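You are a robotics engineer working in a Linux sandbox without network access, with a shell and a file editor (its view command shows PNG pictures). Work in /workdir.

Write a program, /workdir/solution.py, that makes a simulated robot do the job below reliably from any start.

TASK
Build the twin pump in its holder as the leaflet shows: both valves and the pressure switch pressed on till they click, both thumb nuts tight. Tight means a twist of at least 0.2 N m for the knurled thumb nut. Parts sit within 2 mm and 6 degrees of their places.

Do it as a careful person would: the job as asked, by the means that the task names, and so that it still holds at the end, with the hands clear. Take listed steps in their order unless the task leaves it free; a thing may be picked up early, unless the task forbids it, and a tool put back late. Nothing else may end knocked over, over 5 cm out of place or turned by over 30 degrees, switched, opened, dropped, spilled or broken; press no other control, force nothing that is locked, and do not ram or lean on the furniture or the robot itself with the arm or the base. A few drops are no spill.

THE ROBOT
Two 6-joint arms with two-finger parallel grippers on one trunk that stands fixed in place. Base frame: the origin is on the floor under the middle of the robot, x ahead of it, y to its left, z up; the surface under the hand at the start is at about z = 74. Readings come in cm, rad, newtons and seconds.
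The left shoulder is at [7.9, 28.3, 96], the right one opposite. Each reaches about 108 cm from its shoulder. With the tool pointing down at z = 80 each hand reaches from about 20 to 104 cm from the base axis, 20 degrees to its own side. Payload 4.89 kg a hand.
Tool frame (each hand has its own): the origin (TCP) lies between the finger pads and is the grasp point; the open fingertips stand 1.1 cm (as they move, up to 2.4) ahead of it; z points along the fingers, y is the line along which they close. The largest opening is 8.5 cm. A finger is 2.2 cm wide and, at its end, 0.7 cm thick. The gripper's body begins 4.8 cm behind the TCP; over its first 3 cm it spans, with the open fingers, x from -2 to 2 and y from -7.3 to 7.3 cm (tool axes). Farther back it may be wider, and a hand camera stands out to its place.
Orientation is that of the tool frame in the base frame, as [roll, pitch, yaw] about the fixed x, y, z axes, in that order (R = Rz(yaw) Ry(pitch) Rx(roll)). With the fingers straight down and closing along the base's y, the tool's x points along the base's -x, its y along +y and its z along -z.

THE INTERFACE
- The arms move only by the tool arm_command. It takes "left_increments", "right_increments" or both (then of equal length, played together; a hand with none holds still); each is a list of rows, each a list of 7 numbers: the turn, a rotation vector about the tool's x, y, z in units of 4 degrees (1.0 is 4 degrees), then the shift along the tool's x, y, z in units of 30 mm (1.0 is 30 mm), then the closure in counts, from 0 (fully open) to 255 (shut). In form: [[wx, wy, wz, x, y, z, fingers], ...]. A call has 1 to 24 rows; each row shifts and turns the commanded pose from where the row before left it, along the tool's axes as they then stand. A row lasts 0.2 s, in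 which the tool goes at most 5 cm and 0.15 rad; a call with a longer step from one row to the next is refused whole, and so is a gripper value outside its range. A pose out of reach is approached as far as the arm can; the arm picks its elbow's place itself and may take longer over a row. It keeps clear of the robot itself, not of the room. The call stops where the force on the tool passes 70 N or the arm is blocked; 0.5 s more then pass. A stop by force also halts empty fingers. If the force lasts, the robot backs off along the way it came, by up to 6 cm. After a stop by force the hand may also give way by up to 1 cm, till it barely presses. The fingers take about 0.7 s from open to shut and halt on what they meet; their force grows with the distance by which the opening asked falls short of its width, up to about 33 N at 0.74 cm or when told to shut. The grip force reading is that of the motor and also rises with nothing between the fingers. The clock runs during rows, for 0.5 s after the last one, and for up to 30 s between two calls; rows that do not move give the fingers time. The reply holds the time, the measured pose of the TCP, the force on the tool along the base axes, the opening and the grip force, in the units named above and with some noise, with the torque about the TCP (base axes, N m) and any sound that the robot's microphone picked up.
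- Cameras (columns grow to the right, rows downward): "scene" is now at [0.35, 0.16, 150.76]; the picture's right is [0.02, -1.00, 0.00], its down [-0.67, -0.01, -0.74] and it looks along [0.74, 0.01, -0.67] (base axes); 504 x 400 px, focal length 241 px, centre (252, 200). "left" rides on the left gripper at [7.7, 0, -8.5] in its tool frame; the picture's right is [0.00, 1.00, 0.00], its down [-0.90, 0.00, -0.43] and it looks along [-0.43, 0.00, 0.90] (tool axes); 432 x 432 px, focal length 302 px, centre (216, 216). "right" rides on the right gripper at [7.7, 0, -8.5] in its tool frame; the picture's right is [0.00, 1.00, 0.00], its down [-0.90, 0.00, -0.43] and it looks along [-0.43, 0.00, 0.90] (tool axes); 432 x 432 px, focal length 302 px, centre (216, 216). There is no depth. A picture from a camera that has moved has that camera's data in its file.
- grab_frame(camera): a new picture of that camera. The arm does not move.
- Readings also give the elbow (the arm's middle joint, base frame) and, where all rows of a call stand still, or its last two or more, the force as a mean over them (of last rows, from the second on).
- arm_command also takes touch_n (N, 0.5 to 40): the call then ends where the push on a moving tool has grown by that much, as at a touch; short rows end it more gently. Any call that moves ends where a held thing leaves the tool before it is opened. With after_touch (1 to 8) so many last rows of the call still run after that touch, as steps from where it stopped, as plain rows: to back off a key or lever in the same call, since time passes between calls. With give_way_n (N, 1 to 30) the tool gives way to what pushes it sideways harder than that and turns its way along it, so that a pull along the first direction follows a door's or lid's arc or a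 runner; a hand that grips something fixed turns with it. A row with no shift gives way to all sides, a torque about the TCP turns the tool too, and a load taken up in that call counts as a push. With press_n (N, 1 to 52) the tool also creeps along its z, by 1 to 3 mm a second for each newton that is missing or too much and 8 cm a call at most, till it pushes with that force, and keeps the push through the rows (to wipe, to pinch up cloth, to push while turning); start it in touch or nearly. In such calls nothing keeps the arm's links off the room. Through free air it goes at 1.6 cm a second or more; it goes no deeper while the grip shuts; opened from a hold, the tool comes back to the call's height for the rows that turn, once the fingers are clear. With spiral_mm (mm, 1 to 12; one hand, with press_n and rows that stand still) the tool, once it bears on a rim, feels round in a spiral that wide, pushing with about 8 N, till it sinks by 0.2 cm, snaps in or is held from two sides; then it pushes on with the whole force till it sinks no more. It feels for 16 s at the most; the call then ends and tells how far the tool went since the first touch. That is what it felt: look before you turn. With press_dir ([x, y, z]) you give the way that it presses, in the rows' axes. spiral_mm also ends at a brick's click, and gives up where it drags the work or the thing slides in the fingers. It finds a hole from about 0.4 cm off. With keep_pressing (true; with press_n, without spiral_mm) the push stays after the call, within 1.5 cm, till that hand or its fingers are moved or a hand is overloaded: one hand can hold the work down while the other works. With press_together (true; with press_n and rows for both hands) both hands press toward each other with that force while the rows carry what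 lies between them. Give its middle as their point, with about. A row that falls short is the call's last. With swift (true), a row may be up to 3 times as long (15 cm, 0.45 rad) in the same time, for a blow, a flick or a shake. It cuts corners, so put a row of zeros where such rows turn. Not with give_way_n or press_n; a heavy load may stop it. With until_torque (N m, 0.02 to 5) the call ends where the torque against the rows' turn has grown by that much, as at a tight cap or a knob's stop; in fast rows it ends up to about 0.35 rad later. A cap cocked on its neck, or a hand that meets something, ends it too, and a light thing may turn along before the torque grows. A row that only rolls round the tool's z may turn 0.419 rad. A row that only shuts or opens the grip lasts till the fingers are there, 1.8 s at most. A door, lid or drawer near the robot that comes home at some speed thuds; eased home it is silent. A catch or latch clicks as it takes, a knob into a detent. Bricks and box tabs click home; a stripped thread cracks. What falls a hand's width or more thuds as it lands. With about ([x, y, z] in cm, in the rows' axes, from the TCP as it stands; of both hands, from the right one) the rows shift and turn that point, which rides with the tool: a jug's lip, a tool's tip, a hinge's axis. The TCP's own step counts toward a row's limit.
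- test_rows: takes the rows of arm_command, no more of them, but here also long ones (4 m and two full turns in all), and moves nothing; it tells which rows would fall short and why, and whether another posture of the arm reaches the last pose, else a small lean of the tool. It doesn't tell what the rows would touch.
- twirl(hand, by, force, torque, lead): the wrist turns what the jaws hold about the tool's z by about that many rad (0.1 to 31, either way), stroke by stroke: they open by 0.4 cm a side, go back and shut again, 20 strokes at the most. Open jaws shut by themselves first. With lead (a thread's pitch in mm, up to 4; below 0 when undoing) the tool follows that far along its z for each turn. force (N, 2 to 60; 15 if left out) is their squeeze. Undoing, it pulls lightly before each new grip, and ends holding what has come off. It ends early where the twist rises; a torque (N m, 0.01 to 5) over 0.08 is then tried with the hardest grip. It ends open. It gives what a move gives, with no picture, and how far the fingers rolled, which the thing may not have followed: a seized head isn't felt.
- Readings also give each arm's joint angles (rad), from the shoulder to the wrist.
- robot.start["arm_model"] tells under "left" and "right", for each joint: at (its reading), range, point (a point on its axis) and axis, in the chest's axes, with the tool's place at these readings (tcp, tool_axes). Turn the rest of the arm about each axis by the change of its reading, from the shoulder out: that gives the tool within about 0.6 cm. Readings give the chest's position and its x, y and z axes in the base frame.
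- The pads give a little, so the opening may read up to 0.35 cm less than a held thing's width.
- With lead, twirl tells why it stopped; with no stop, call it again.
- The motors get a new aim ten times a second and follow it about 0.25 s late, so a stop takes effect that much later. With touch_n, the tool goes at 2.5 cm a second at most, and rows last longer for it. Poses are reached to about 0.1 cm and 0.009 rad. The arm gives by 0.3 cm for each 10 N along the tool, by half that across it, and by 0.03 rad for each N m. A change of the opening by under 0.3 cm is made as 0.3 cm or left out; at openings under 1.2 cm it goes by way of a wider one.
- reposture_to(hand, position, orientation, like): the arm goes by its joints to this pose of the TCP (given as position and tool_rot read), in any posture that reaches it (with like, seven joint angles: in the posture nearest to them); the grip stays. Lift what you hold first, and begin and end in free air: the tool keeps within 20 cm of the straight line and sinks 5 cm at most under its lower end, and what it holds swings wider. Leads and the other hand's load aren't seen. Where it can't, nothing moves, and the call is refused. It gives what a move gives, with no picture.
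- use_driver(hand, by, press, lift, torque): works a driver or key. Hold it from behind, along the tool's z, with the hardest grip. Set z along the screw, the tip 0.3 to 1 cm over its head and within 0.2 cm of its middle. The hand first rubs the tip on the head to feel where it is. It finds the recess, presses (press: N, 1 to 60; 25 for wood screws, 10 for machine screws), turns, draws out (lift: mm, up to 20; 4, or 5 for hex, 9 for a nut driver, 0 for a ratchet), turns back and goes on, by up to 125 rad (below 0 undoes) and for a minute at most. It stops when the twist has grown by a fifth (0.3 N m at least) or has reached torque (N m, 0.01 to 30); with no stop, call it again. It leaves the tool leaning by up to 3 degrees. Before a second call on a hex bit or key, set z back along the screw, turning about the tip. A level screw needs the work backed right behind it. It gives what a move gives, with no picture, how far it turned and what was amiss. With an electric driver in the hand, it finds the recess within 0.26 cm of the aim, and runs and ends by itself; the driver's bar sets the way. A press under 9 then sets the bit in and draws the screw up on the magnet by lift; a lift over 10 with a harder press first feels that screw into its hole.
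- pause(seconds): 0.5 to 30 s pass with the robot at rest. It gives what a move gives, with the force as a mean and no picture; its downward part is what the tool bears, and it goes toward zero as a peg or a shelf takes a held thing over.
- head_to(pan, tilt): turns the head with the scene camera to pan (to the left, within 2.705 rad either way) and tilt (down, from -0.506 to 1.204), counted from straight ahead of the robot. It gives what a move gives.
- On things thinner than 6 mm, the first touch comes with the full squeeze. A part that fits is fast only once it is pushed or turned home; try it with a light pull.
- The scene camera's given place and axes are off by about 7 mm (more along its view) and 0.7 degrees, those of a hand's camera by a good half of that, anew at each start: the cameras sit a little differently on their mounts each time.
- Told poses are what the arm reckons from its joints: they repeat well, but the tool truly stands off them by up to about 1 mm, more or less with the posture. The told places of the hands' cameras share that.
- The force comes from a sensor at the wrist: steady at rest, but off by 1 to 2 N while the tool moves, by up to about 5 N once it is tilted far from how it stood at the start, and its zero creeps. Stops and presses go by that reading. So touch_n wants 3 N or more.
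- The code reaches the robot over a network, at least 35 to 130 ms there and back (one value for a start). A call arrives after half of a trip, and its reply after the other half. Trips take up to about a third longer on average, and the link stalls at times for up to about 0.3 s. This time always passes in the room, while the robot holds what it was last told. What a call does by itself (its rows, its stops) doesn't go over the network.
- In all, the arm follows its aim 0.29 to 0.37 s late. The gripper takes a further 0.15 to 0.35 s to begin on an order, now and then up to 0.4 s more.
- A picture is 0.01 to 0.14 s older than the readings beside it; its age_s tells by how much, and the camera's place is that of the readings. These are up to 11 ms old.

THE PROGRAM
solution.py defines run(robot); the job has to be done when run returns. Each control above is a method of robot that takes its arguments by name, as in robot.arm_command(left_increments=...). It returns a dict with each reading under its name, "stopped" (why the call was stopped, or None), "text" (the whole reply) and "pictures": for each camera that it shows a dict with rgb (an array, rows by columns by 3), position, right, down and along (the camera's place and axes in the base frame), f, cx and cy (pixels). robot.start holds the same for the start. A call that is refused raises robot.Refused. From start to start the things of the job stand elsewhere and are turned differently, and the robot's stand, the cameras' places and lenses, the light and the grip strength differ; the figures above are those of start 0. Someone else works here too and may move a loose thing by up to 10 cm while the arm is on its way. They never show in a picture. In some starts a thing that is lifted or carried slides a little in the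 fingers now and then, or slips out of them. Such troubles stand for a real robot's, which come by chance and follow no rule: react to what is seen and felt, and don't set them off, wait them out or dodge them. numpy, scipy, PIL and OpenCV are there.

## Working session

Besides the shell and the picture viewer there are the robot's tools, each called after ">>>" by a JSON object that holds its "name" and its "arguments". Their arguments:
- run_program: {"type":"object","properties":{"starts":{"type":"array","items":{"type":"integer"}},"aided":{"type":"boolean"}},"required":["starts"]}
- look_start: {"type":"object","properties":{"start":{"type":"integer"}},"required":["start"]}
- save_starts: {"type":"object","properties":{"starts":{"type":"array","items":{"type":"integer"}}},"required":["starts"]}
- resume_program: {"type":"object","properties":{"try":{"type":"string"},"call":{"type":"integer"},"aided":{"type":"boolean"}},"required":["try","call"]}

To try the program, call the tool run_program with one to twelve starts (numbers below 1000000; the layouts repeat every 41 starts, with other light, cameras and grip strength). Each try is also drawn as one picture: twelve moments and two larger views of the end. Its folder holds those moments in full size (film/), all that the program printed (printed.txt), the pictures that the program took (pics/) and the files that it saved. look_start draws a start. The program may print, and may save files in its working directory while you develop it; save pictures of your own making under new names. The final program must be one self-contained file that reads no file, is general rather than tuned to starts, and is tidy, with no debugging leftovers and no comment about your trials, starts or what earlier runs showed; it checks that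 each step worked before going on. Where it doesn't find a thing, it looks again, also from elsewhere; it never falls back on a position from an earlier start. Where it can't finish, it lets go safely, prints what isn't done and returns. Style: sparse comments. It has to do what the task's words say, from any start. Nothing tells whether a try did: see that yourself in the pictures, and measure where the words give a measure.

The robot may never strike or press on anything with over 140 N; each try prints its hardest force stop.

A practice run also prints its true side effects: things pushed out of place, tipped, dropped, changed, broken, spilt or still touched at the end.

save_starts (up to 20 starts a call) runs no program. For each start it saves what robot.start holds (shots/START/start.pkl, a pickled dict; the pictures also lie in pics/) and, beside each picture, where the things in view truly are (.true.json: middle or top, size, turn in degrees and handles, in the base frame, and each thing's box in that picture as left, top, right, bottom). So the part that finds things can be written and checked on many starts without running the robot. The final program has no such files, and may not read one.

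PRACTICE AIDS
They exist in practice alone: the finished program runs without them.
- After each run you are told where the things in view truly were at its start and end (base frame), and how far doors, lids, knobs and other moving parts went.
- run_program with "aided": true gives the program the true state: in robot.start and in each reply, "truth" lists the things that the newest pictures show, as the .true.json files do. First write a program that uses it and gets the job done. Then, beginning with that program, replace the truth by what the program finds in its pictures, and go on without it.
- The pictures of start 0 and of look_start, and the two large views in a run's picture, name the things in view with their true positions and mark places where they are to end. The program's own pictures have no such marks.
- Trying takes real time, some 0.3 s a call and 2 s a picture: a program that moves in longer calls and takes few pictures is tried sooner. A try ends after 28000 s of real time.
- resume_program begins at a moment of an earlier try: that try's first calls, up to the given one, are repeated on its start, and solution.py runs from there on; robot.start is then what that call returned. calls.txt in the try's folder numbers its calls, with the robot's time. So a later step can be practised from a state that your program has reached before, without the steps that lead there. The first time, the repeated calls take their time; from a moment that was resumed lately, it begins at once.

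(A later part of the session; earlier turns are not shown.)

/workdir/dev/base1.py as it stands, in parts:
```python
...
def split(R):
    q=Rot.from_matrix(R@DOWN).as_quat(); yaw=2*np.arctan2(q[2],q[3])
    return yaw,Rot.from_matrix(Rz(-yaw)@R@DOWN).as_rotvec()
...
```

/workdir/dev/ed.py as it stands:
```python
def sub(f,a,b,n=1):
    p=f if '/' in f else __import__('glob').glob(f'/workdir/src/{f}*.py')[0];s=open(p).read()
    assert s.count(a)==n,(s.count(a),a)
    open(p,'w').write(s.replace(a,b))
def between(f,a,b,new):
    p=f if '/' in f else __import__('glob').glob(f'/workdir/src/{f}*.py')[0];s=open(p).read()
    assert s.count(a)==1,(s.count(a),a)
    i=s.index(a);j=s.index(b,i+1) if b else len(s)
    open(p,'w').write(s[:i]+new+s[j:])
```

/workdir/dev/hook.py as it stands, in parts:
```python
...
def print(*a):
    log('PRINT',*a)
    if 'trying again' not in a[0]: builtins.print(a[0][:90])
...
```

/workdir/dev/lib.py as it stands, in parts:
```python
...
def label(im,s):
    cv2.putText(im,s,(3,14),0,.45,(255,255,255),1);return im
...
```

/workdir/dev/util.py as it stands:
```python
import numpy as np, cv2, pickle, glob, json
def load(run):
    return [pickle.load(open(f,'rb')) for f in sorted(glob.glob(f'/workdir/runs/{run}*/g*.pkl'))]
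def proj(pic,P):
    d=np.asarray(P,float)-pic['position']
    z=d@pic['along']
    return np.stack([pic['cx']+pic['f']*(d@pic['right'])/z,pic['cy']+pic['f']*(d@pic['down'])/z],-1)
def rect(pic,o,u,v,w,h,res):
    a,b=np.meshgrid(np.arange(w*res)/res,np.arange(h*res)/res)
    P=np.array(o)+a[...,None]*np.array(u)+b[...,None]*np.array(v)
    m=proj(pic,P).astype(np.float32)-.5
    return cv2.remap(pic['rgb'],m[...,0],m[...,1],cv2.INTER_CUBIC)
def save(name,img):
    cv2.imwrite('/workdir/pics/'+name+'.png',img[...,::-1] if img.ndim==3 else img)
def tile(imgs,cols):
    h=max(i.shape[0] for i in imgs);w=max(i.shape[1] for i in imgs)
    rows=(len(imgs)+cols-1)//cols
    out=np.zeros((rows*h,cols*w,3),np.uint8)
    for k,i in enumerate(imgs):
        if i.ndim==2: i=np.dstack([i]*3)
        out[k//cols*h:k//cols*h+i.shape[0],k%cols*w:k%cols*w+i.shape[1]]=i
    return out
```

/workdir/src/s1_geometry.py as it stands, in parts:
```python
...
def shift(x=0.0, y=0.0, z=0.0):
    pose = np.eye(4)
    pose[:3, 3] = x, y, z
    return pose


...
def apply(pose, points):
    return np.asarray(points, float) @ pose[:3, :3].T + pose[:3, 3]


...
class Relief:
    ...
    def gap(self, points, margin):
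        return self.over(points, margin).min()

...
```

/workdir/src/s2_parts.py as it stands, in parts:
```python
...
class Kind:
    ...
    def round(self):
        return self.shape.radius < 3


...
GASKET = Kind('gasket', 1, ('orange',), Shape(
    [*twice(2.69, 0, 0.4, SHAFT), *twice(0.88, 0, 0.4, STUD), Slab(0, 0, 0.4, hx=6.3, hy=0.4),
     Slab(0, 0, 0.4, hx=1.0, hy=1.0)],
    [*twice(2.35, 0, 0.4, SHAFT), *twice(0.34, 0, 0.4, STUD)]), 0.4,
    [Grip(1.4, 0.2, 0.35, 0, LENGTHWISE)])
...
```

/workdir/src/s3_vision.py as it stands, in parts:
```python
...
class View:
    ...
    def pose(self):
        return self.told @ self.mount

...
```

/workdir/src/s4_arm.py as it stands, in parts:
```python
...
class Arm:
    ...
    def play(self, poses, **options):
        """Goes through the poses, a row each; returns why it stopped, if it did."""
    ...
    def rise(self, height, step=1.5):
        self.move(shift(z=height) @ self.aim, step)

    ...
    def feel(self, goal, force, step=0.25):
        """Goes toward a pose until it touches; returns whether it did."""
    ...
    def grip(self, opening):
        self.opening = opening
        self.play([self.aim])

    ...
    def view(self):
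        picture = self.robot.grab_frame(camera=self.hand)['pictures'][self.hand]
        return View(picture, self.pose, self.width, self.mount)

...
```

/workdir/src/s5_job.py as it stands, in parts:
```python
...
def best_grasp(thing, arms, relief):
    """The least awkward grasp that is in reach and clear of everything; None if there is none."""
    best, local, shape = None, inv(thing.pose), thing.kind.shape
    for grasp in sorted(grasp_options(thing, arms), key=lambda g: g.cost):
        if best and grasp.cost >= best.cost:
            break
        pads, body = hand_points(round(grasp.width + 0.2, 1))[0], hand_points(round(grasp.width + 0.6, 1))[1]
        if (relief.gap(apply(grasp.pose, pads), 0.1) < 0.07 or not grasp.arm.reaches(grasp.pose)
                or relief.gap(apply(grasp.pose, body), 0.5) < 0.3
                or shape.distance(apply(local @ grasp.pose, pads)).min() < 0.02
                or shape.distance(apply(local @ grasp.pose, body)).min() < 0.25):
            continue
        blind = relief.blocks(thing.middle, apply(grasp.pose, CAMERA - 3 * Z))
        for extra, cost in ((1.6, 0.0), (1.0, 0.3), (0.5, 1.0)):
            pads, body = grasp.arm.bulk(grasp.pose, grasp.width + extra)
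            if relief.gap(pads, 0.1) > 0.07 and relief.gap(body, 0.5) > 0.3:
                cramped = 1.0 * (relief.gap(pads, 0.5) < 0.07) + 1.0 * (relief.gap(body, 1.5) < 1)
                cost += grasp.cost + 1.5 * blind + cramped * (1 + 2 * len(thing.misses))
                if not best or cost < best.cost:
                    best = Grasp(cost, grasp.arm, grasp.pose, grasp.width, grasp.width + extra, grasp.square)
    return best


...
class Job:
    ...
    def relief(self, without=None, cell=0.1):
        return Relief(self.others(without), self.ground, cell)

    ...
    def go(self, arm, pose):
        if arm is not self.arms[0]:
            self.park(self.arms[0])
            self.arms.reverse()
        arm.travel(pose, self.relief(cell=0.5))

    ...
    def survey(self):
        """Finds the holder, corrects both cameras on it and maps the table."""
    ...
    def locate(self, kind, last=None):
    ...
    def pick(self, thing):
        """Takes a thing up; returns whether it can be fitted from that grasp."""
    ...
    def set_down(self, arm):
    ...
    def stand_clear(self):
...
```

View /workdir/runs/031_start30/film.png

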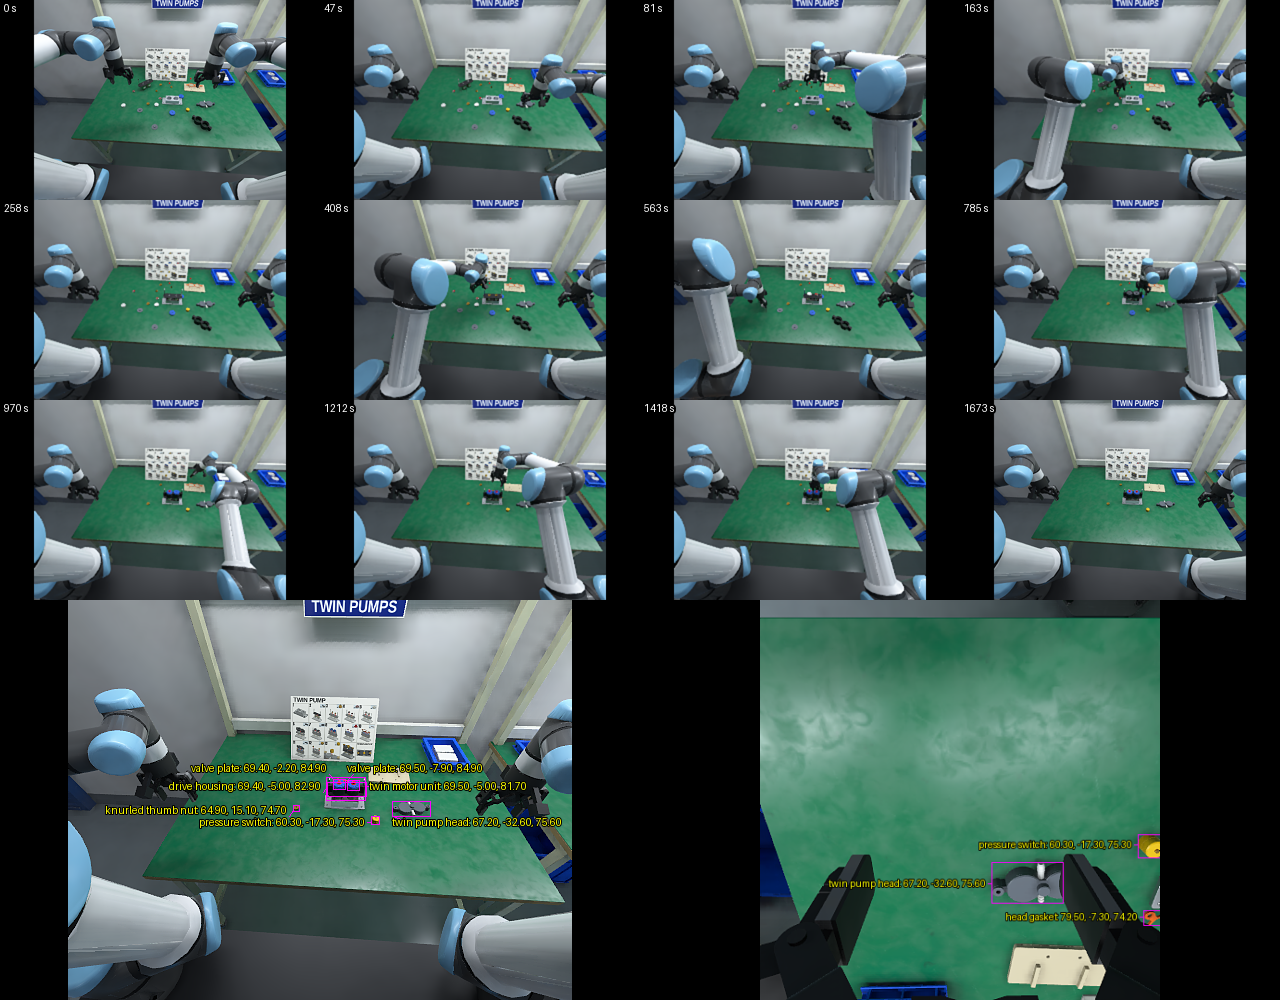

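```bash
cd /workdir/dev && python3 - <<'E'
from lib import *
import json
F=sorted(glob.glob('/workdir/runs/031_start30/pics/*.png'))
ims=[]
for f in F[-76:]:
    j=json.load(open(f[:-3]+'json'))
    if abs(j['along'][2]+.9)<.02 and j['position'][2]<89.3: print(f[-13:-4],j['position'],j['along'])
for f in F[-76:-64]+F[-3:]: ims.append(label(cv2.resize(cv2.imread(f)[...,::-1],(324,324)).copy(),f[-13:-4]))
save('t',tile(ims,5))
E
cat x_flip.py | head -50
```

```text
606_right [85.41, -12.85, 88.09] [-0.3307, 0.2807, -0.901]
616_right [85.35, -12.8, 88.12] [-0.3289, 0.2812, -0.9015]
626_right [85.28, -12.75, 88.1] [-0.3281, 0.2749, -0.9038]
637_right [85.26, -12.73, 88.08] [-0.326, 0.2764, -0.9041]
647_right [85.24, -12.67, 88.14] [-0.3253, 0.2765, -0.9043]
657_right [85.3, -12.6, 88.05] [-0.3272, 0.2725, -0.9048]
668_right [85.28, -12.55, 88.2] [-0.3229, 0.2714, -0.9067]
678_right [85.28, -12.52, 88.11] [-0.3259, 0.2738, -0.9049]
688_right [85.24, -12.5, 88.19] [-0.3215, 0.2694, -0.9078]
699_right [85.26, -12.45, 88.15] [-0.3223, 0.2691, -0.9076]
709_right [85.27, -12.45, 88.13] [-0.3225, 0.2726, -0.9064]
719_right [85.33, -12.38, 88.2] [-0.3237, 0.2667, -0.9077]
730_right [85.31, -12.42, 88.14] [-0.3237, 0.2702, -0.9068]
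740_right [85.31, -12.28, 88.25] [-0.3232, 0.2642, -0.9087]
750_right [85.36, -12.2, 88.23] [-0.3245, 0.2624, -0.9088]
761_right [85.38, -12.23, 88.25] [-0.3293, 0.2631, -0.9068]
771_right [85.41, -12.28, 88.25] [-0.3283, 0.2667, -0.9061]
781_right [85.44, -12.18, 88.31] [-0.3268, 0.2607, -0.9084]
791_right [85.45, -12.15, 88.26] [-0.3302, 0.2594, -0.9076]
802_right [85.46, -12.11, 88.15] [-0.3335, 0.2616, -0.9057]
812_right [85.47, -12.09, 88.14] [-0.3341, 0.2616, -0.9055]
822_right [85.48, -12.07, 88.16] [-0.3337, 0.2613, -0.9057]
832_right [85.53, -12.25, 87.95] [-0.3393, 0.2718, -0.9005]

def upset(job,kind,goes,sideways):
    global grasp_options
    plain=grasp_options
    def wrong(thing,arms):
        for g in plain(thing,arms):
            l,share=righting(inv(g.pose)@thing.pose)
            g.cost+=-(12-10*share)*norm(l)+60-(20*abs(l[0])-3*abs(l[1]) if sideways else 12*abs(l[1])-3*abs(l[0]));yield g
    thing=None
    for go in range(goes+3):
        try:
            job.free_hands();thing=job.locate(kind,thing if thing in job.loose else None)
            if goes==0 or tilt_of(thing.pose)>2.4: return thing
            grasp_options=wrong
            try: job.pick(thing)
            finally: grasp_options=plain
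            a=job.arms[0];l,_=righting(a.hold);R=job.relief(cell=.5);here=(a.pose@a.hold)[:3,3];best=None
            spots=np.array([(x,y*a.side,TABLE) for x in range(52,84,3) for y in range(-6,45,3)],float)
            spots=spots[R.over(spots,round(kind.shape.radius+2.5))>-.1]
            for deg in ([90-np.degrees(norm(l))] if kind in(NUT,HOUSING) and norm(l)<1.2 else [])+[52,45,38,30]:
              for sp in sorted(spots,key=lambda s:norm(s-here)):
                for yaw in sorted(radians(np.arange(0,360,30)),key=lambda y:abs(wrap(y-yaw_and_lean(a.pose)[0]))):
                    T=turn(yaw*Z)@turn(-unit(l*[-1,1,1])*radians(deg))@DOWN
                    T2=turn(yaw*Z)@turn(unit(l*[-1,1,1])*radians(deg))@DOWN
                    T=max((T,T2),key=lambda T:tilt_of(T@a.hold))
                    P=apply(T@a.hold,kind.shape.skin);pads,body=hand_points(round(a.width+1.5,1))
                    T=shift(*(sp-P.mean(0))[:2],TABLE+.1-min(P[:,2].min(),apply(T,pads)[:,2].min(),apply(T,body)[:,2].min()-.4))@T
                    if a.reaches(T) and R.gap(a.bulk(T,a.width+1.5)[1],1.5)>.3: best=T;break
                if best is not None: break
              if best is not None: break
            if best is None: log('no upset pose');continue
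            job.go(a,shift(z=1.7)@best);a.feel(best,5);job.release(a,2.5).fell=True
            goes-=1
        except Setback as e: print(f'{kind.name}: {e}; trying again')
    return thing
def recover(job,kind,thing):
    for go in range(8):
        try:
            job.free_hands()
            if go: thing=job.locate(kind,thing if thing in job.loose else None)
            if tilt_of(thing.pose)<.05 and thing.pose[2,3]<TABLE+.1:
                log('RECOVERED',kind.name,go);return
            job.pick(thing)
        except Setback as e: print(f'{kind.name}: {e}; trying again')
    log('NOT RECOVERED',kind.name)
def experiment(robot):
    job=Job(robot);job.survey();k=int(robot.start['left_position'][0]*100+.5)
    ALL=[(HOUSING,2,0),(MOTOR,1,1),(WOBBLE,2,0),(SWITCH,2,0)]*3
    log('GROUP',k%3)
    for kind,goes,side in ALL[k%3*4:][:4]:
```

View /workdir/pics/t.png

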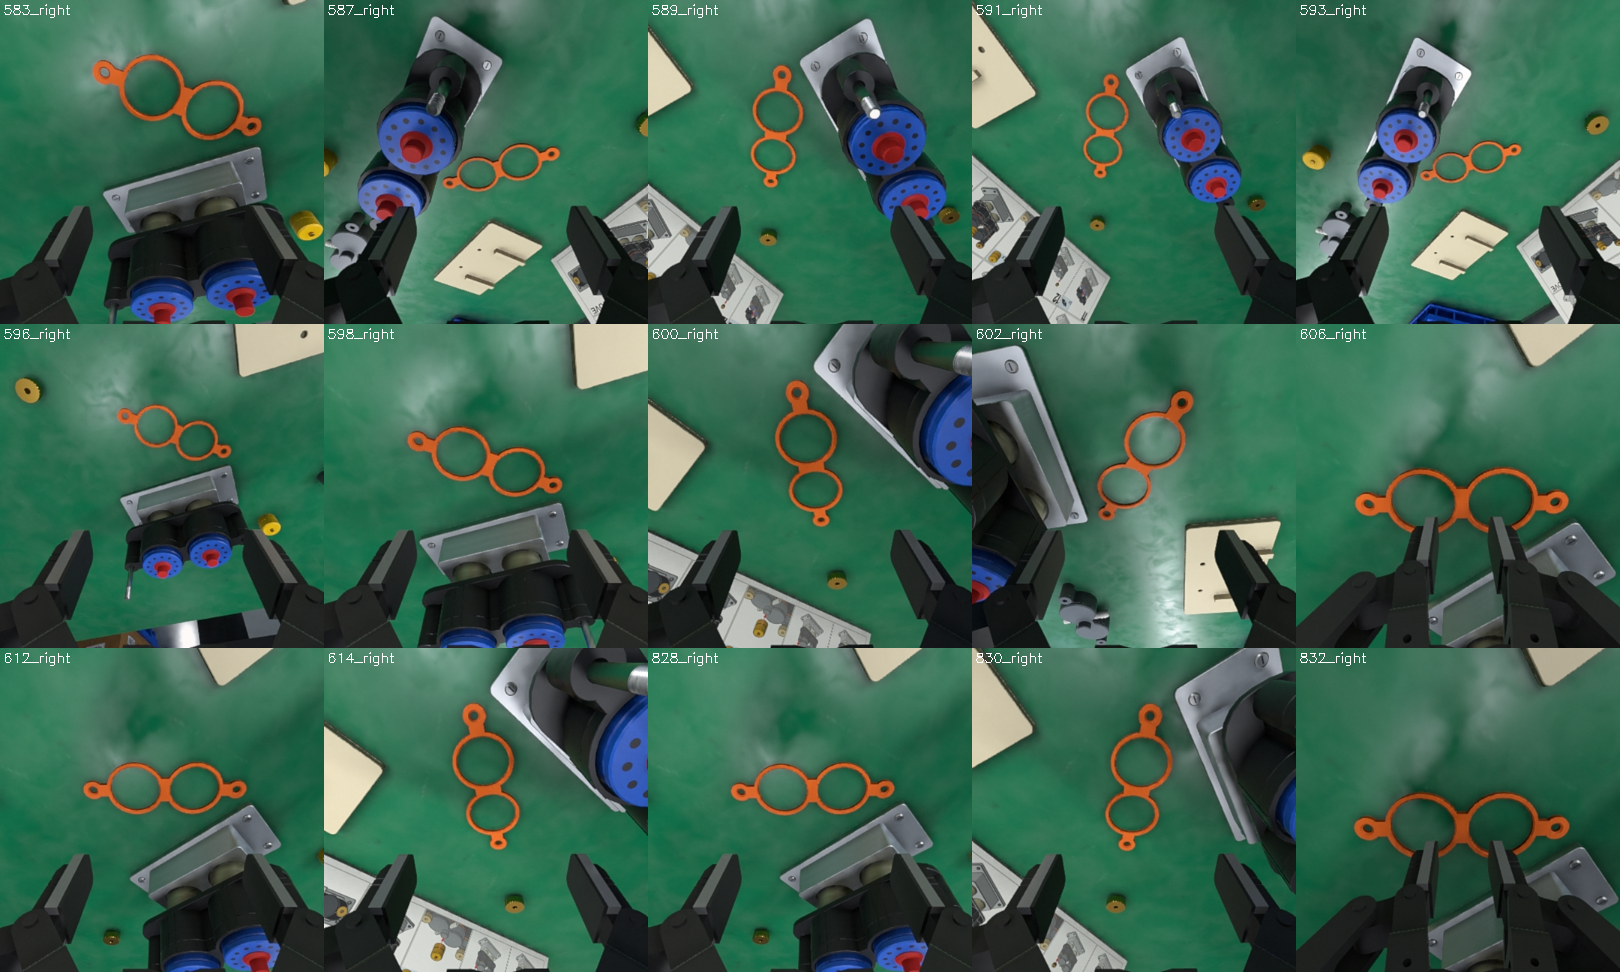

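```bash
cd /workdir/dev && cat > x_gasket.py <<'E'

def experiment(robot):
    job=Job(robot);job.survey()
    t=job.locate(GASKET);job.pick(t);job.set_down(job.arms[0])
    for mode,d in [('plan',0),('touch',.15),('touch',.07),('touch',0),('press',3),('press',6),('plan',0)]:
      try:
        t=job.locate(GASKET,t);g=best_grasp(t,job.arms,job.relief(t));a=g.arm
        a.opening=g.opening;job.go(a,g.pose@shift(z=-3));a.feel(g.pose,8,.5);z0=a.pose[2,3]
        if mode!='plan':
            a.feel(shift(z=-.6)@g.pose,4);log('TABLE at',a.pose[2,3],a.force,'w',a.width)
            if mode=='touch' and d: a.rise(d)
        z1=a.pose[2,3];f1=a.force
        if mode=='press':
            a.opening=.4;a.play([a.aim]*8,press_n=d);a.aim=a.pose
        else: a.grip(.4)
        v=a.view();log('TRY',mode,d,'z',round(z0,2),round(z1,2),round(a.pose[2,3],2),'F',f1,a.force,'w',a.width,'pic',v.n,tru(GASKET,t.middle))
        a.rise(2);v=a.view();log('   lifted w',a.width,'pic',v.n,tru(GASKET,t.middle))
        a.rise(-1.8);a.grip(3);a.rise(3)
      except Setback as e: log('SB',e)
    job.stand_clear()
E
./mk dev/x_gasket.py
```

```text
(no output)
```

>>> {"name": "run_program", "arguments": {"starts": [30,33], "aided": true}}

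```text
start 30: the program ran to its end; ended at 403 s after 195 calls; force stops 0; side effects: none; picture: runs/032_start30/film.png
truly, at the start (base frame, cm): twin motor unit middle [86.1, 19.7, 80.9], turned -48.0 degrees; brass drive hub middle [81.5, 9.4, 74.8], turned 163.0 degrees; hub bearing middle [80.0, 30.5, 74.4], turned 155.0 degrees; wobble plate middle [64.6, 8.0, 74.8], turned -170.0 degrees; twin pump diaphragm middle [43.8, 7.5, 74.6], turned -173.0 degrees; valve plate middle [56.8, -5.0, 74.7], turned -22.0 degrees; brass drive hub middle [88.0, -4.4, 74.8], turned 2.0 degrees; hub bearing middle [72.2, 5.4, 74.4], turned -5.0 degrees; wobble plate middle [62.2, 35.3, 74.8], turned -39.0 degrees; twin pump diaphragm middle [58.4, 20.8, 74.6], turned 60.0 degrees; valve plate middle [75.4, -13.0, 74.7], turned -119.0 degrees; drive housing middle [48.3, -25.8, 75.8], turned 49.0 degrees; head gasket middle [90.2, -26.2, 75.9], turned -93.0 degrees; twin pump head middle [67.2, -32.6, 75.6], turned -83.0 degrees; umbrella valve middle [102.4, -24.3, 74.8], turned 110.0 degrees; knurled thumb nut middle [64.9, 15.1, 74.7], turned 133.0 degrees
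truly, at the end (base frame, cm): twin motor unit middle [86.1, 19.7, 80.9], turned -48.0 degrees; wobble plate middle [64.6, 8.0, 74.8], turned -170.0 degrees; twin pump diaphragm middle [43.8, 7.5, 74.6], turned -173.0 degrees; valve plate middle [56.8, -5.0, 74.7], turned -22.0 degrees; brass drive hub middle [88.0, -4.4, 74.8], turned 2.0 degrees; hub bearing middle [72.2, 5.4, 74.4], turned -5.0 degrees; wobble plate middle [62.2, 35.3, 74.8], turned -39.0 degrees; twin pump diaphragm middle [58.4, 20.8, 74.6], turned 60.0 degrees; valve plate middle [75.4, -13.0, 74.7], turned -119.0 degrees; drive housing middle [48.3, -25.8, 75.8], turned 49.0 degrees; head gasket middle [76.6, -25.5, 74.2], turned -100.0 degrees; twin pump head middle [67.2, -32.6, 75.6], turned -83.0 degrees; knurled thumb nut middle [64.9, 15.1, 74.7], turned 133.0 degrees; pressure switch middle [60.3, -17.3, 75.3], turned 39.0 degrees

start 33: the program ran to its end; ended at 398 s after 195 calls; force stops 0; side effects: none; picture: runs/032_start33/film.png
truly, at the start (base frame, cm): twin motor unit middle [90.8, 31.3, 80.9], turned -160.0 degrees; brass drive hub middle [49.1, -4.6, 74.8], turned -1.0 degrees; hub bearing middle [78.3, 19.2, 74.4], turned -129.0 degrees; wobble plate middle [64.2, -17.2, 74.8], turned 10.0 degrees; twin pump diaphragm middle [67.0, 8.9, 74.6], turned 149.0 degrees; valve plate middle [87.6, 20.1, 74.7], turned -168.0 degrees; brass drive hub middle [58.2, 4.2, 74.8], turned 145.0 degrees; hub bearing middle [82.9, 8.7, 74.4], turned 78.0 degrees; wobble plate middle [62.7, 23.1, 74.8], turned 24.0 degrees; twin pump diaphragm middle [61.2, 32.7, 74.6], turned 79.0 degrees; valve plate middle [61.3, -6.4, 74.7], turned 80.0 degrees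; drive housing middle [51.7, -16.2, 75.8], turned 173.0 degrees; head gasket middle [90.3, -26.4, 75.9], turned -90.0 degrees; twin pump head middle [68.2, -29.2, 75.6], turned -91.0 degrees; umbrella valve middle [77.7, 0.5, 74.8], turned 87.0 degrees; knurled thumb nut middle [87.3, -12.0, 74.7], turned 148.0 degrees
truly, at the end (base frame, cm): twin motor unit middle [90.8, 31.3, 80.9], turned -160.0 degrees; brass drive hub middle [49.1, -4.6, 74.8], turned -1.0 degrees; wobble plate middle [64.2, -17.2, 74.8], turned 10.0 degrees; twin pump diaphragm middle [67.0, 8.9, 74.6], turned 149.0 degrees; valve plate middle [87.6, 20.1, 74.7], turned -168.0 degrees; brass drive hub middle [58.2, 4.2, 74.8], turned 145.0 degrees; wobble plate middle [62.7, 23.1, 74.8], turned 24.0 degrees; twin pump diaphragm middle [61.2, 32.7, 74.6], turned 79.0 degrees; valve plate middle [61.3, -6.4, 74.7], turned 80.0 degrees; drive housing middle [51.7, -16.2, 75.8], turned 173.0 degrees; head gasket middle [76.2, -38.4, 74.2], turned -98.0 degrees; twin pump head middle [68.2, -29.2, 75.6], turned -91.0 degrees; umbrella valve middle [77.7, 0.5, 74.8], turned 87.0 degrees; knurled thumb nut middle [87.3, -12.0, 74.7], turned 148.0 degrees; umbrella valve middle [83.5, -7.3, 74.8], turned 123.0 degrees; pressure switch middle [89.5, -3.2, 75.3], turned 45.0 degrees
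```

```bash
cd /workdir && for d in runs/032*; do echo $d; grep -v "   ! \|calibr\|MAP" $d/log.txt | sed 's/  */ /g' | cut -c1-170; done
```

```text
runs/032_start30
171#82 seen [36, 37] gasket [ 90.19 -26.26 75.7 ] y86.1 t0.0 s0.77 TRUE [90.2, -26.2] 75.7 y-93 t0
171#82 grasp gasket right c1.6 [ 90.19 -26.26 77.98] y-3.9 l[0. 0.] open3.0 square
185#87 held 39 [ 0. -0. 2.43] up[0. 0.] y0.0 w 1.41
194#92 set down [ 76.08 -25.9 79.45] y-9.8 l[-0.1 0. ]
211#99 seen [40, 41, 42] gasket fell [ 76.04 -25.96 74. ] y79.8 t0.0 s0.66 TRUE [76.1, -25.9] 74.0 y-100 t0
211#99 grasp gasket right c2.3 [ 76.04 -25.96 76.52] y-10.2 l[0. 0.] open3.0 square
235#103 TRY plan 0 z 76.59 76.59 76.76 F [-0.5 -0.2 0.4] [-0.9 -0.31 2.52] w 0.38 pic 43 TRUE [76.2, -25.9] 74.0 y-100 t0
237#105 lifted w 0.45 pic 44 TRUE [76.2, -25.9] 74.0 y-100 t0
247#112 seen [45, 46] gasket [ 76.16 -25.94 74. ] y80.0 t0.0 s0.71 TRUE [76.2, -25.9] 74.0 y-100 t0
247#112 grasp gasket right c2.3 [ 76.16 -25.94 76.52] y-10.0 l[0. 0.] open3.0 square
260#115 TABLE at 76.26 [0.1 0.1 0.4] w 3.04
262#118 TRY touch 0.15 z 76.62 76.39 76.39 F [0.2 0.2 0.8] [0.25 0.33 0.59] w 1.41 pic 47 TRUE [76.3, -25.8] 74.0 y-100 t0
264#120 lifted w 1.41 pic 48 TRUE [76.3, -25.8] 76.0 y-100 t0
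274#127 seen [49, 50] gasket [ 76.26 -25.88 74. ] y80.0 t0.0 s0.68 TRUE [76.3, -25.8] 74.0 y-100 t0
274#127 grasp gasket right c2.3 [ 76.26 -25.88 76.52] y-10.0 l[0. 0.] open3.0 square
286#130 TABLE at 76.29 [-0.1 0.2 1.3] w 3.01
289#133 TRY touch 0.07 z 76.51 76.39 76.39 F [0. 0.1 0.6] [0.14 0.04 0.55] w 1.41 pic 51 TRUE [76.4, -25.7] 74.0 y-100 t0
290#135 lifted w 1.41 pic 52 TRUE [76.4, -25.7] 76.0 y-100 t0
301#142 seen [53, 54] gasket [ 76.36 -25.77 74. ] y79.8 t0.0 s0.71 TRUE [76.4, -25.7] 74.0 y-100 t0
301#142 grasp gasket right c2.3 [ 76.36 -25.77 76.52] y-10.2 l[0. 0.] open3.0 square
312#145 TABLE at 76.3 [ 0. -0.4 1. ] w 3.01
314#147 TRY touch 0 z 76.48 76.3 76.35 F [ 0. -0.4 1. ] [-0.06 -0.64 1.7 ] w 1.41 pic 55 TRUE [76.5, -25.6] 74.0 y-100 t0
315#149 lifted w 1.41 pic 56 TRUE [76.4, -25.6] 75.9 y-100 t0
326#156 seen [57, 58] gasket [ 76.45 -25.63 74. ] y79.9 t0.0 s0.69 TRUE [76.5, -25.6] 74.0 y-100 t0
326#156 grasp gasket right c2.3 [ 76.45 -25.63 76.52] y-10.1 l[0. 0.] open3.0 square
338#159 TABLE at 76.29 [-0.2 -0.3 0.9] w 3.04
341#161 TRY press 3 z 76.5 76.29 76.35 F [-0.2 -0.3 0.9] [-0.45 -0.02 3.33] w 1.41 pic 59 TRUE [76.6, -25.4] 74.0 y-100 t0
342#163 lifted w 1.41 pic 60 TRUE [76.5, -25.4] 76.0 y-100 t0
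353#170 seen [61, 62] gasket [ 76.59 -25.49 74. ] y80.0 t0.0 s0.69 TRUE [76.6, -25.4] 74.0 y-100 t0
353#170 grasp gasket right c2.3 [ 76.59 -25.49 76.52] y-10.0 l[0. 0.] open3.0 square
364#173 TABLE at 76.27 [-0.2 -0.4 0.9] w 3.04
368#175 TRY press 6 z 76.47 76.27 76.37 F [-0.2 -0.4 0.9] [-1.72 -0.43 6.2 ] w 1.41 pic 63 TRUE [76.6, -25.5] 74.0 y-100 t0
369#177 lifted w 1.41 pic 64 TRUE [76.6, -25.5] 75.8 y-100 t0
381#185 seen [65, 66] gasket [ 76.6 -25.59 74. ] y79.7 t0.0 s0.70 TRUE [76.6, -25.5] 74.0 y-100 t0
381#185 grasp gasket right c2.3 [ 76.6 -25.59 76.52] y-10.3 l[0. 0.] open3.0 square
393#189 TRY plan 0 z 76.53 76.53 76.74 F [-0.4 0.2 0.2] [-0.81 0.17 1.93] w 0.38 pic 67 TRUE [76.6, -25.5] 74.0 y-100 t0
395#191 lifted w 0.38 pic 68 TRUE [76.6, -25.5] 74.0 y-100 t0
403#195 END cpu 65
runs/032_start33
172#82 seen [36, 37] gasket [ 90.35 -26.34 75.69] y90.4 t0.0 s0.72 TRUE [90.3, -26.4] 75.7 y-90 t0
172#82 grasp gasket right c1.6 [ 90.35 -26.34 77.97] y0.4 l[0. 0.] open3.0 square
185#87 held 39 [0. 0. 2.41] up[0. 0.] y0.0 w 1.4
195#92 set down [ 76.04 -38.01 79.47] y-9.9 l[-0.1 -0.1]
212#99 seen [40, 41, 42] gasket fell [ 76.04 -38.07 74. ] y80.3 t0.0 s0.60 TRUE [76.0, -38.1] 74.0 y-100 t0
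212#99 grasp gasket right c2.3 [ 76.04 -38.07 76.52] y-9.7 l[0. 0.] open3.0 square
234#103 TRY plan 0 z 76.67 76.67 76.8 F [0.1 0.5 0.5] [-0.5 0.41 2.08] w 0.28 pic 43 TRUE [76.1, -38.1] 74.0 y-100 t0
235#105 lifted w 0.32 pic 44 TRUE [76.1, -38.1] 74.0 y-100 t0
246#112 seen [45, 46] gasket [ 76.09 -38.12 74. ] y80.1 t0.0 s0.66 TRUE [76.1, -38.1] 74.0 y-100 t0
246#112 grasp gasket right c2.3 [ 76.09 -38.12 76.52] y-9.9 l[0. 0.] open3.0 square
257#115 TABLE at 76.32 [-0.4 0.8 0.7] w 3.01
260#118 TRY touch 0.15 z 76.61 76.45 76.46 F [0.4 0.4 0.6] [-0.12 0.52 0.31] w 1.4 pic 47 TRUE [76.1, -38.2] 74.0 y-100 t0
261#120 lifted w 1.4 pic 48 TRUE [76.1, -38.2] 76.0 y-100 t0
272#127 seen [49, 50] gasket [ 76.15 -38.18 74. ] y80.4 t0.0 s0.67 TRUE [76.1, -38.2] 74.0 y-100 t0
272#127 grasp gasket right c2.3 [ 76.15 -38.18 76.52] y-9.6 l[0. 0.] open3.0 square
283#130 TABLE at 76.34 [0.3 0.6 0.8] w 3.04
286#133 TRY touch 0.07 z 76.53 76.43 76.43 F [ 0.7 -0.2 0.3] [ 0.48 -0.06 0.4 ] w 1.44 pic 51 TRUE [76.2, -38.2] 74.0 y-100 t0
287#135 lifted w 1.44 pic 52 TRUE [76.2, -38.2] 76.0 y-100 t0
298#142 seen [53, 54] gasket [ 76.2 -38.21 74. ] y80.8 t0.0 s0.64 TRUE [76.2, -38.2] 74.0 y-100 t0
298#142 grasp gasket right c2.3 [ 76.2 -38.21 76.52] y-9.2 l[0. 0.] open3.0 square
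309#145 TABLE at 76.34 [0.2 0.3 1.1] w 3.04
311#147 TRY touch 0 z 76.51 76.34 76.39 F [0.2 0.3 1.1] [ 0.22 -0.37 1.4 ] w 1.44 pic 55 TRUE [76.2, -38.3] 74.0 y-99 t0
312#149 lifted w 1.4 pic 56 TRUE [76.2, -38.2] 75.9 y-99 t0
323#156 seen [57, 58] gasket [ 76.18 -38.25 74. ] y81.0 t0.0 s0.66 TRUE [76.2, -38.2] 74.0 y-99 t0
323#156 grasp gasket right c2.3 [ 76.18 -38.25 76.52] y-9.0 l[0. 0.] open3.0 square
334#159 TABLE at 76.33 [ 0.6 -0.1 0.9] w 3.01
337#161 TRY press 3 z 76.51 76.33 76.41 F [ 0.6 -0.1 0.9] [ 0.21 -0.42 2.97] w 1.4 pic 59 TRUE [76.2, -38.3] 74.0 y-99 t0
339#163 lifted w 1.4 pic 60 TRUE [76.2, -38.2] 75.9 y-99 t0
349#170 seen [61, 62] gasket [ 76.18 -38.26 74. ] y81.5 t0.0 s0.62 TRUE [76.2, -38.3] 74.0 y-99 t0
349#170 grasp gasket right c2.3 [ 76.18 -38.26 76.52] y-8.5 l[0. 0.] open3.0 square
361#173 TABLE at 76.33 [0.2 0. 0.9] w 3.01
364#175 TRY press 6 z 76.4 76.33 76.4 F [0.2 0. 0.9] [-1. -0.33 5.89] w 1.4 pic 63 TRUE [76.2, -38.3] 74.0 y-98 t0
365#177 lifted w 1.4 pic 64 TRUE [76.2, -38.3] 75.8 y-98 t0
376#184 seen [65, 66] gasket [ 76.22 -38.35 74. ] y81.9 t0.0 s0.65 TRUE [76.2, -38.3] 74.0 y-98 t0
376#184 grasp gasket right c2.3 [ 76.22 -38.35 76.52] y-8.1 l[0. 0.] open3.0 square
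389#189 TRY plan 0 z 76.52 76.52 76.52 F [0.2 0. 0.3] [0.52 0.11 0.2 ] w 1.4 pic 67 TRUE [76.2, -38.4] 74.0 y-98 t0
390#191 lifted w 1.4 pic 68 TRUE [76.3, -38.4] 76.0 y-98 t0
398#195 END cpu 63
```

```bash
cd /workdir/dev && python3 - <<'E'
from ed import *
sub('s5',"""    best, local, shape = None, inv(thing.pose), thing.kind.shape
""","""    best, local, shape = None, inv(thing.pose), thing.kind.shape
    least = -0.3 if thing.kind is GASKET else 0.07  # so thin a part needs the fingertips down on what it lies on
""")
sub('s5',"if (relief.gap(apply(grasp.pose, pads), 0.1) < 0.07 or","if (relief.gap(apply(grasp.pose, pads), 0.1) < least or")
sub('s5',"if relief.gap(pads, 0.1) > 0.07 and","if relief.gap(pads, 0.1) > least and")
sub('s5',"(relief.gap(pads, 0.5) < 0.07)","(relief.gap(pads, 0.5) < least)")
E
python3 - <<'E'
from lib import *
ims=[]
for r in (33,38):
    F=[f for f in sorted(glob.glob(f'/workdir/runs/031_start{r}/pics/*.png')) if 'scene' not in f and '/000' not in f]
    for f in F[36:36+21]: ims.append(label(cv2.resize(cv2.imread(f)[...,::-1],(230,230),interpolation=cv2.INTER_AREA).copy(),f'{r} '+f.split('/')[-1][:5]))
save('t',tile(ims,7))
E
```

```text
(no output)
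```

View /workdir/pics/t.png

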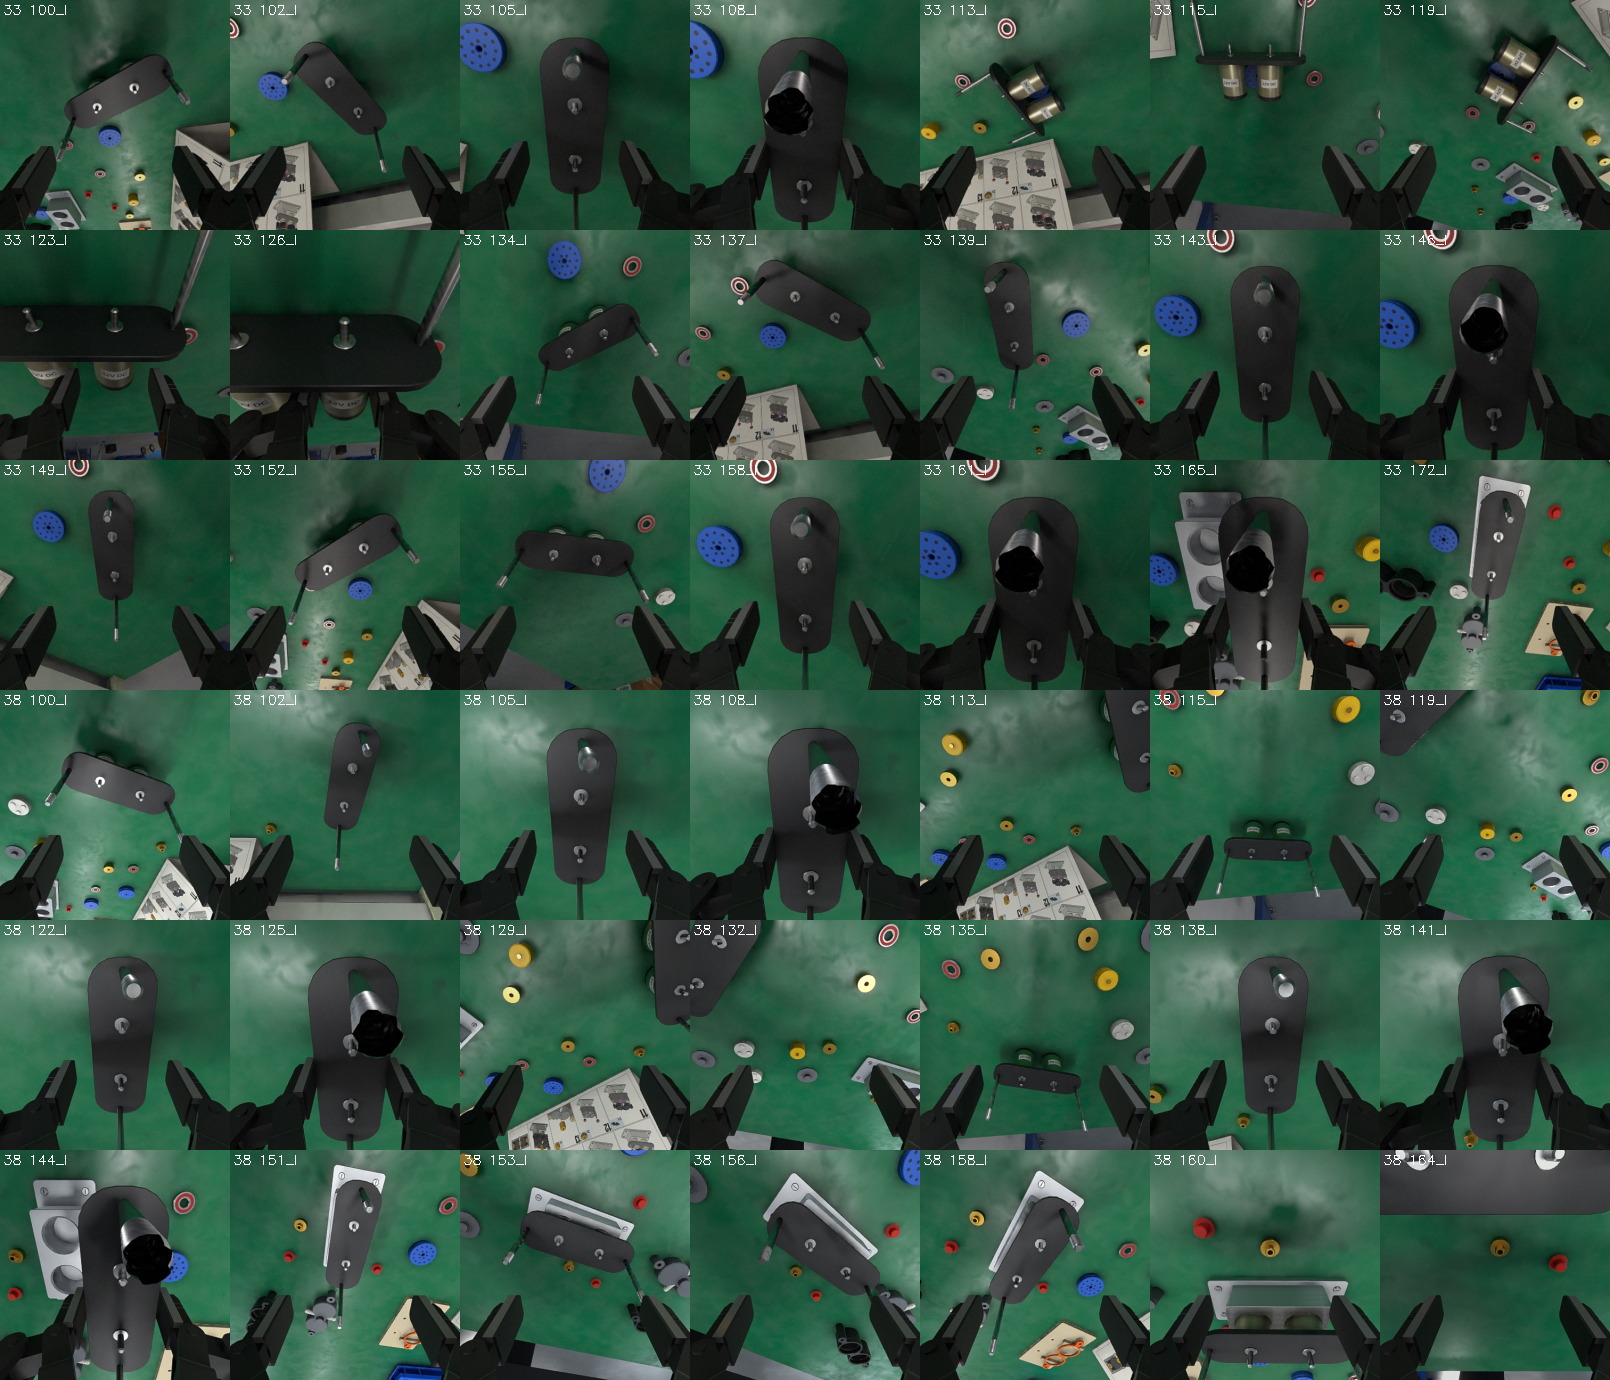

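```bash
cd /workdir && for d in runs/02[1389]_* runs/030_*; do awk -v n=${d##*/} '/== motor/{f=1} /== drive hub/{f=0} f&&/held [0-9]|hover|slipped/{s=$0; gsub(/  */," ",s); sub(/world.*TRUE/,"T",s); sub(/up.*w /,"w",s); printf "%s | ", substr(s,1,75)} END{print n}' $d/log.txt; done; for r in 33 38; do sed -n 76,100p runs/031_start$r/calls.txt | tr '\n' ';' | sed 's/ s arm_command/a/g; s/ s grab_frame/g/g'; echo; done; grep -h "slipped" runs/0[23]*/log.txt runs/031*/printed.txt | sed 's/.*PRINT //; s/:.*//' | sort | uniq -c; grep -h "SLID" runs/02[389]*/log.txt runs/030*/log.txt | wc -l
```

```text
168#85 held 39 [-0.13 0.06 7.32] w5.2 | 172#87 PRINT motor unit: it slipped out of the fingers; trying again | 237#111 held 50 [0.01 0.04 7.34] w5.2 | 246#115 hover 51 T [75.9, -4.7] 80.0 y90 t0 | 021_start0
325#177 held 77 [ 1.32 -0.1 6.87] w5.21 | 351#191 held 81 [ 0.08 -0.02 7.29] w5.17 | 357#194 hover 82 T [68.1, -9.5] 79.9 y91 t1 | 365#201 hover 84 T [74.5, -5.2] 77.8 y90 t1 | 021_start18
243#127 held 56 [ 0.03 -0.04 7.34] w5.2 | 249#130 hover 57 T [76.0, -9.6] 80.0 y90 t0 | 021_start3
194#103 held 47 [-0.03 0.02 7.35] w5.21 | 200#106 hover 48 T [76.0, -9.5] 80.0 y-90 t0 | 021_start5
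336#202 held 93 [ 0.1 -0.04 7.31] w5.21 | 342#205 hover 94 T [63.0, -14.5] 79.9 y-90 t0 | 021_start6
021_start7
164#85 held 39 [0.09 0.03 7.36] w5.21 | 171#89 hover 40 T [76.0, -4.6] 79.9 y90 t1 | 021_start8
197#102 held 44 [0.13 0.02 7.33] w5.2 | 202#105 hover 45 SLID [0.18 0. 7.35] up[-0.2 0. ] y0.2 T [76.1, -10.4] 80.0 | 207#110 hover 47 SLID [0.18 0.01 7.33] up[-0.4 0. ] y0.3 T [69.5, -14.9] 77 | 021_start9
290#154 held 69 [-0.14 0. 7.31] w5.2 | 296#157 hover 70 SLID [-0.14 0. 7.55] up[ 0. -0.] y-0.0 T [76.1, -4.8] 79.6 | 023_start1
439#257 held 112 [0.16 0. 7.3 ] w5.18 | 447#260 hover 113 T [76.1, -0.1] 79.9 y90 t0 | 023_start12
222#107 held 45 [-0.06 0. 7.4 ] w5.2 | 227#109 PRINT motor unit: it slipped out of the fingers; trying again | 300#135 held 56 [-0. 0. 7.38] w5.2 | 305#138 hover 57 T [76.0, -5.0] 80.0 y-90 t0 | 023_start15
200#103 held 45 [-0.1 0. 7.28] w5.18 | 206#106 hover 46 T [75.9, -4.9] 79.9 y-90 t0 | 023_start19
187#90 held 41 [-0.03 0. 7.32] w5.2 | 193#93 hover 42 T [81.1, 0.0] 80.0 y-90 t0 | 023_start23
304#160 held 71 [ 0.01 -0. 7.42] w5.2 | 310#163 hover 72 T [68.0, -10.0] 80.1 y90 t0 | 023_start27
168#85 held 39 [-0.04 0. 7.35] w5.21 | 176#89 hover 40 T [75.9, -5.0] 80.0 y-90 t0 | 023_start29
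202#103 held 45 [ 0.03 -0. 7.28] w5.2 | 207#106 hover 46 T [76.0, 5.0] 80.0 y-90 t0 | 023_start4
205#103 held 45 [-0.07 0. 7.47] w5.2 | 211#106 hover 46 T [80.9, 5.1] 80.1 y-90 t1 | 023_start7
228#109 held 46 [0.13 0. 7.45] w5.2 | 233#112 hover 47 T [75.9, -10.1] 80.0 y90 t1 | 028_start10
344#177 held 77 [-0.06 -0. 7.46] w5.21 | 350#180 hover 78 T [76.0, 5.1] 80.1 y90 t0 | 028_start11
218#107 held 46 [0.66 0. 7.07] w5.2 | 263#124 held 51 [-0.04 0. 7.32] w5.2 | 271#128 hover 52 T [75.9, -5.1] 79.9 y90 t0 | 028_start13
220#106 held 46 [0.02 0. 7.35] w5.19 | 226#109 hover 47 T [75.9, -5.0] 79.9 y-90 t0 | 028_start14
232#111 held 48 [0.06 0. 7.39] w5.21 | 237#114 hover 49 T [76.0, -5.1] 80.0 y-90 t0 | 028_start16
223#106 held 46 [0. 0. 7.37] w5.18 | 228#109 hover 47 T [75.9, 5.0] 79.8 y90 t1 | 028_start17
242#109 held 46 [0.01 0. 7.37] w5.2 | 249#112 hover 47 T [81.1, -5.0] 80.0 y90 t0 | 028_start20
302#147 held 60 [-0.03 0. 7.34] w5.21 | 308#150 hover 61 T [76.0, 5.0] 79.9 y-90 t0 | 028_start21
218#106 held 46 [-0.02 -0. 7.27] w5.2 | 224#109 hover 47 T [75.9, -4.9] 79.9 y-90 t1 | 028_start22
238#110 held 46 [-0.11 0. 7.42] w5.19 | 244#113 hover 47 T [81.0, -4.9] 80.1 y-90 t0 | 028_start24
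296#157 held 70 [-0.04 0. 7.33] w5.21 | 301#160 hover 71 T [76.1, -5.0] 80.0 y90 t0 | 028_start43
273#144 held 67 [-0.14 -0. 7.41] w5.21 | 279#147 hover 68 T [81.0, 0.2] 79.9 y-90 t0 | 028_start64
157#83 held 38 [-0.1 0. 7.32] w5.16 | 163#86 hover 39 T [76.0, -14.9] 79.9 y-90 t0 | 029_start25
164#85 held 39 [-0.07 0. 7.23] w5.21 | 170#88 hover 40 T [75.9, -5.0] 79.9 y-90 t0 | 029_start26
166#85 held 39 [-0.08 0. 7.4 ] w5.21 | 171#88 hover 40 T [81.0, 5.1] 80.0 y-90 t0 | 029_start28
300#159 held 70 [-0.15 0. 7.44] w5.21 | 305#162 hover 71 T [76.0, -4.9] 80.0 y-90 t0 | 029_start63
271#127 held 53 [0.12 0. 7.25] w5.21 | 276#130 hover 54 T [76.0, -5.0] 80.0 y90 t0 | 030_start44
262#127 held 53 [-0.18 -0. 7.42] w5.19 | 268#130 hover 54 T [75.9, -4.9] 79.9 y-90 t0 | 030_start46
410#199 held 84 [0.93 0. 7.44] w5.19 | 460#216 held 89 [0.05 0. 7.38] w5.19 | 466#219 hover 90 T [80.9, -5.0] 80.0 y90 t0 | 030_start59
220#106 held 46 [0.08 0. 7.28] w5.18 | 226#109 hover 47 T [76.0, -5.1] 79.9 y-90 t1 | 030_start60
76 136.0g;77 164.3a;78 164.4g;79 168.4a;80 168.5g;81 175.3a;82 175.4g;83 177.6a;84 178.9a;85 179.0g;86 180.8a;87 183.2a;88 185.7a;89 185.7g;90 190.9a;91 191.0g;92 196.7a;93 200.2a;94 200.3g;95 218.8a;96 222.3a;97 222.4g;98 225.0a;99 226.4a;100 226.5g;
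76 136.9g;77 163.7a;78 163.8g;79 167.8a;80 167.9g;81 174.5a;82 174.6g;83 176.8a;84 178.4a;85 178.5g;86 180.3a;87 182.3a;88 184.9a;89 185.0g;90 190.2a;91 190.3g;92 195.9a;93 198.9a;94 199.0g;95 215.0a;96 215.1g;97 217.3a;98 218.7a;99 218.8g;100 220.7a;
      8 bearing
      4 diaphragm
      3 drive housing
      2 drive hub
      1 gasket
      6 motor unit
      1 pressure switch
      1 pump head
      5 thumb nut
      1 umbrella valve
      3 valve plate
      2 wobble plate
4
```

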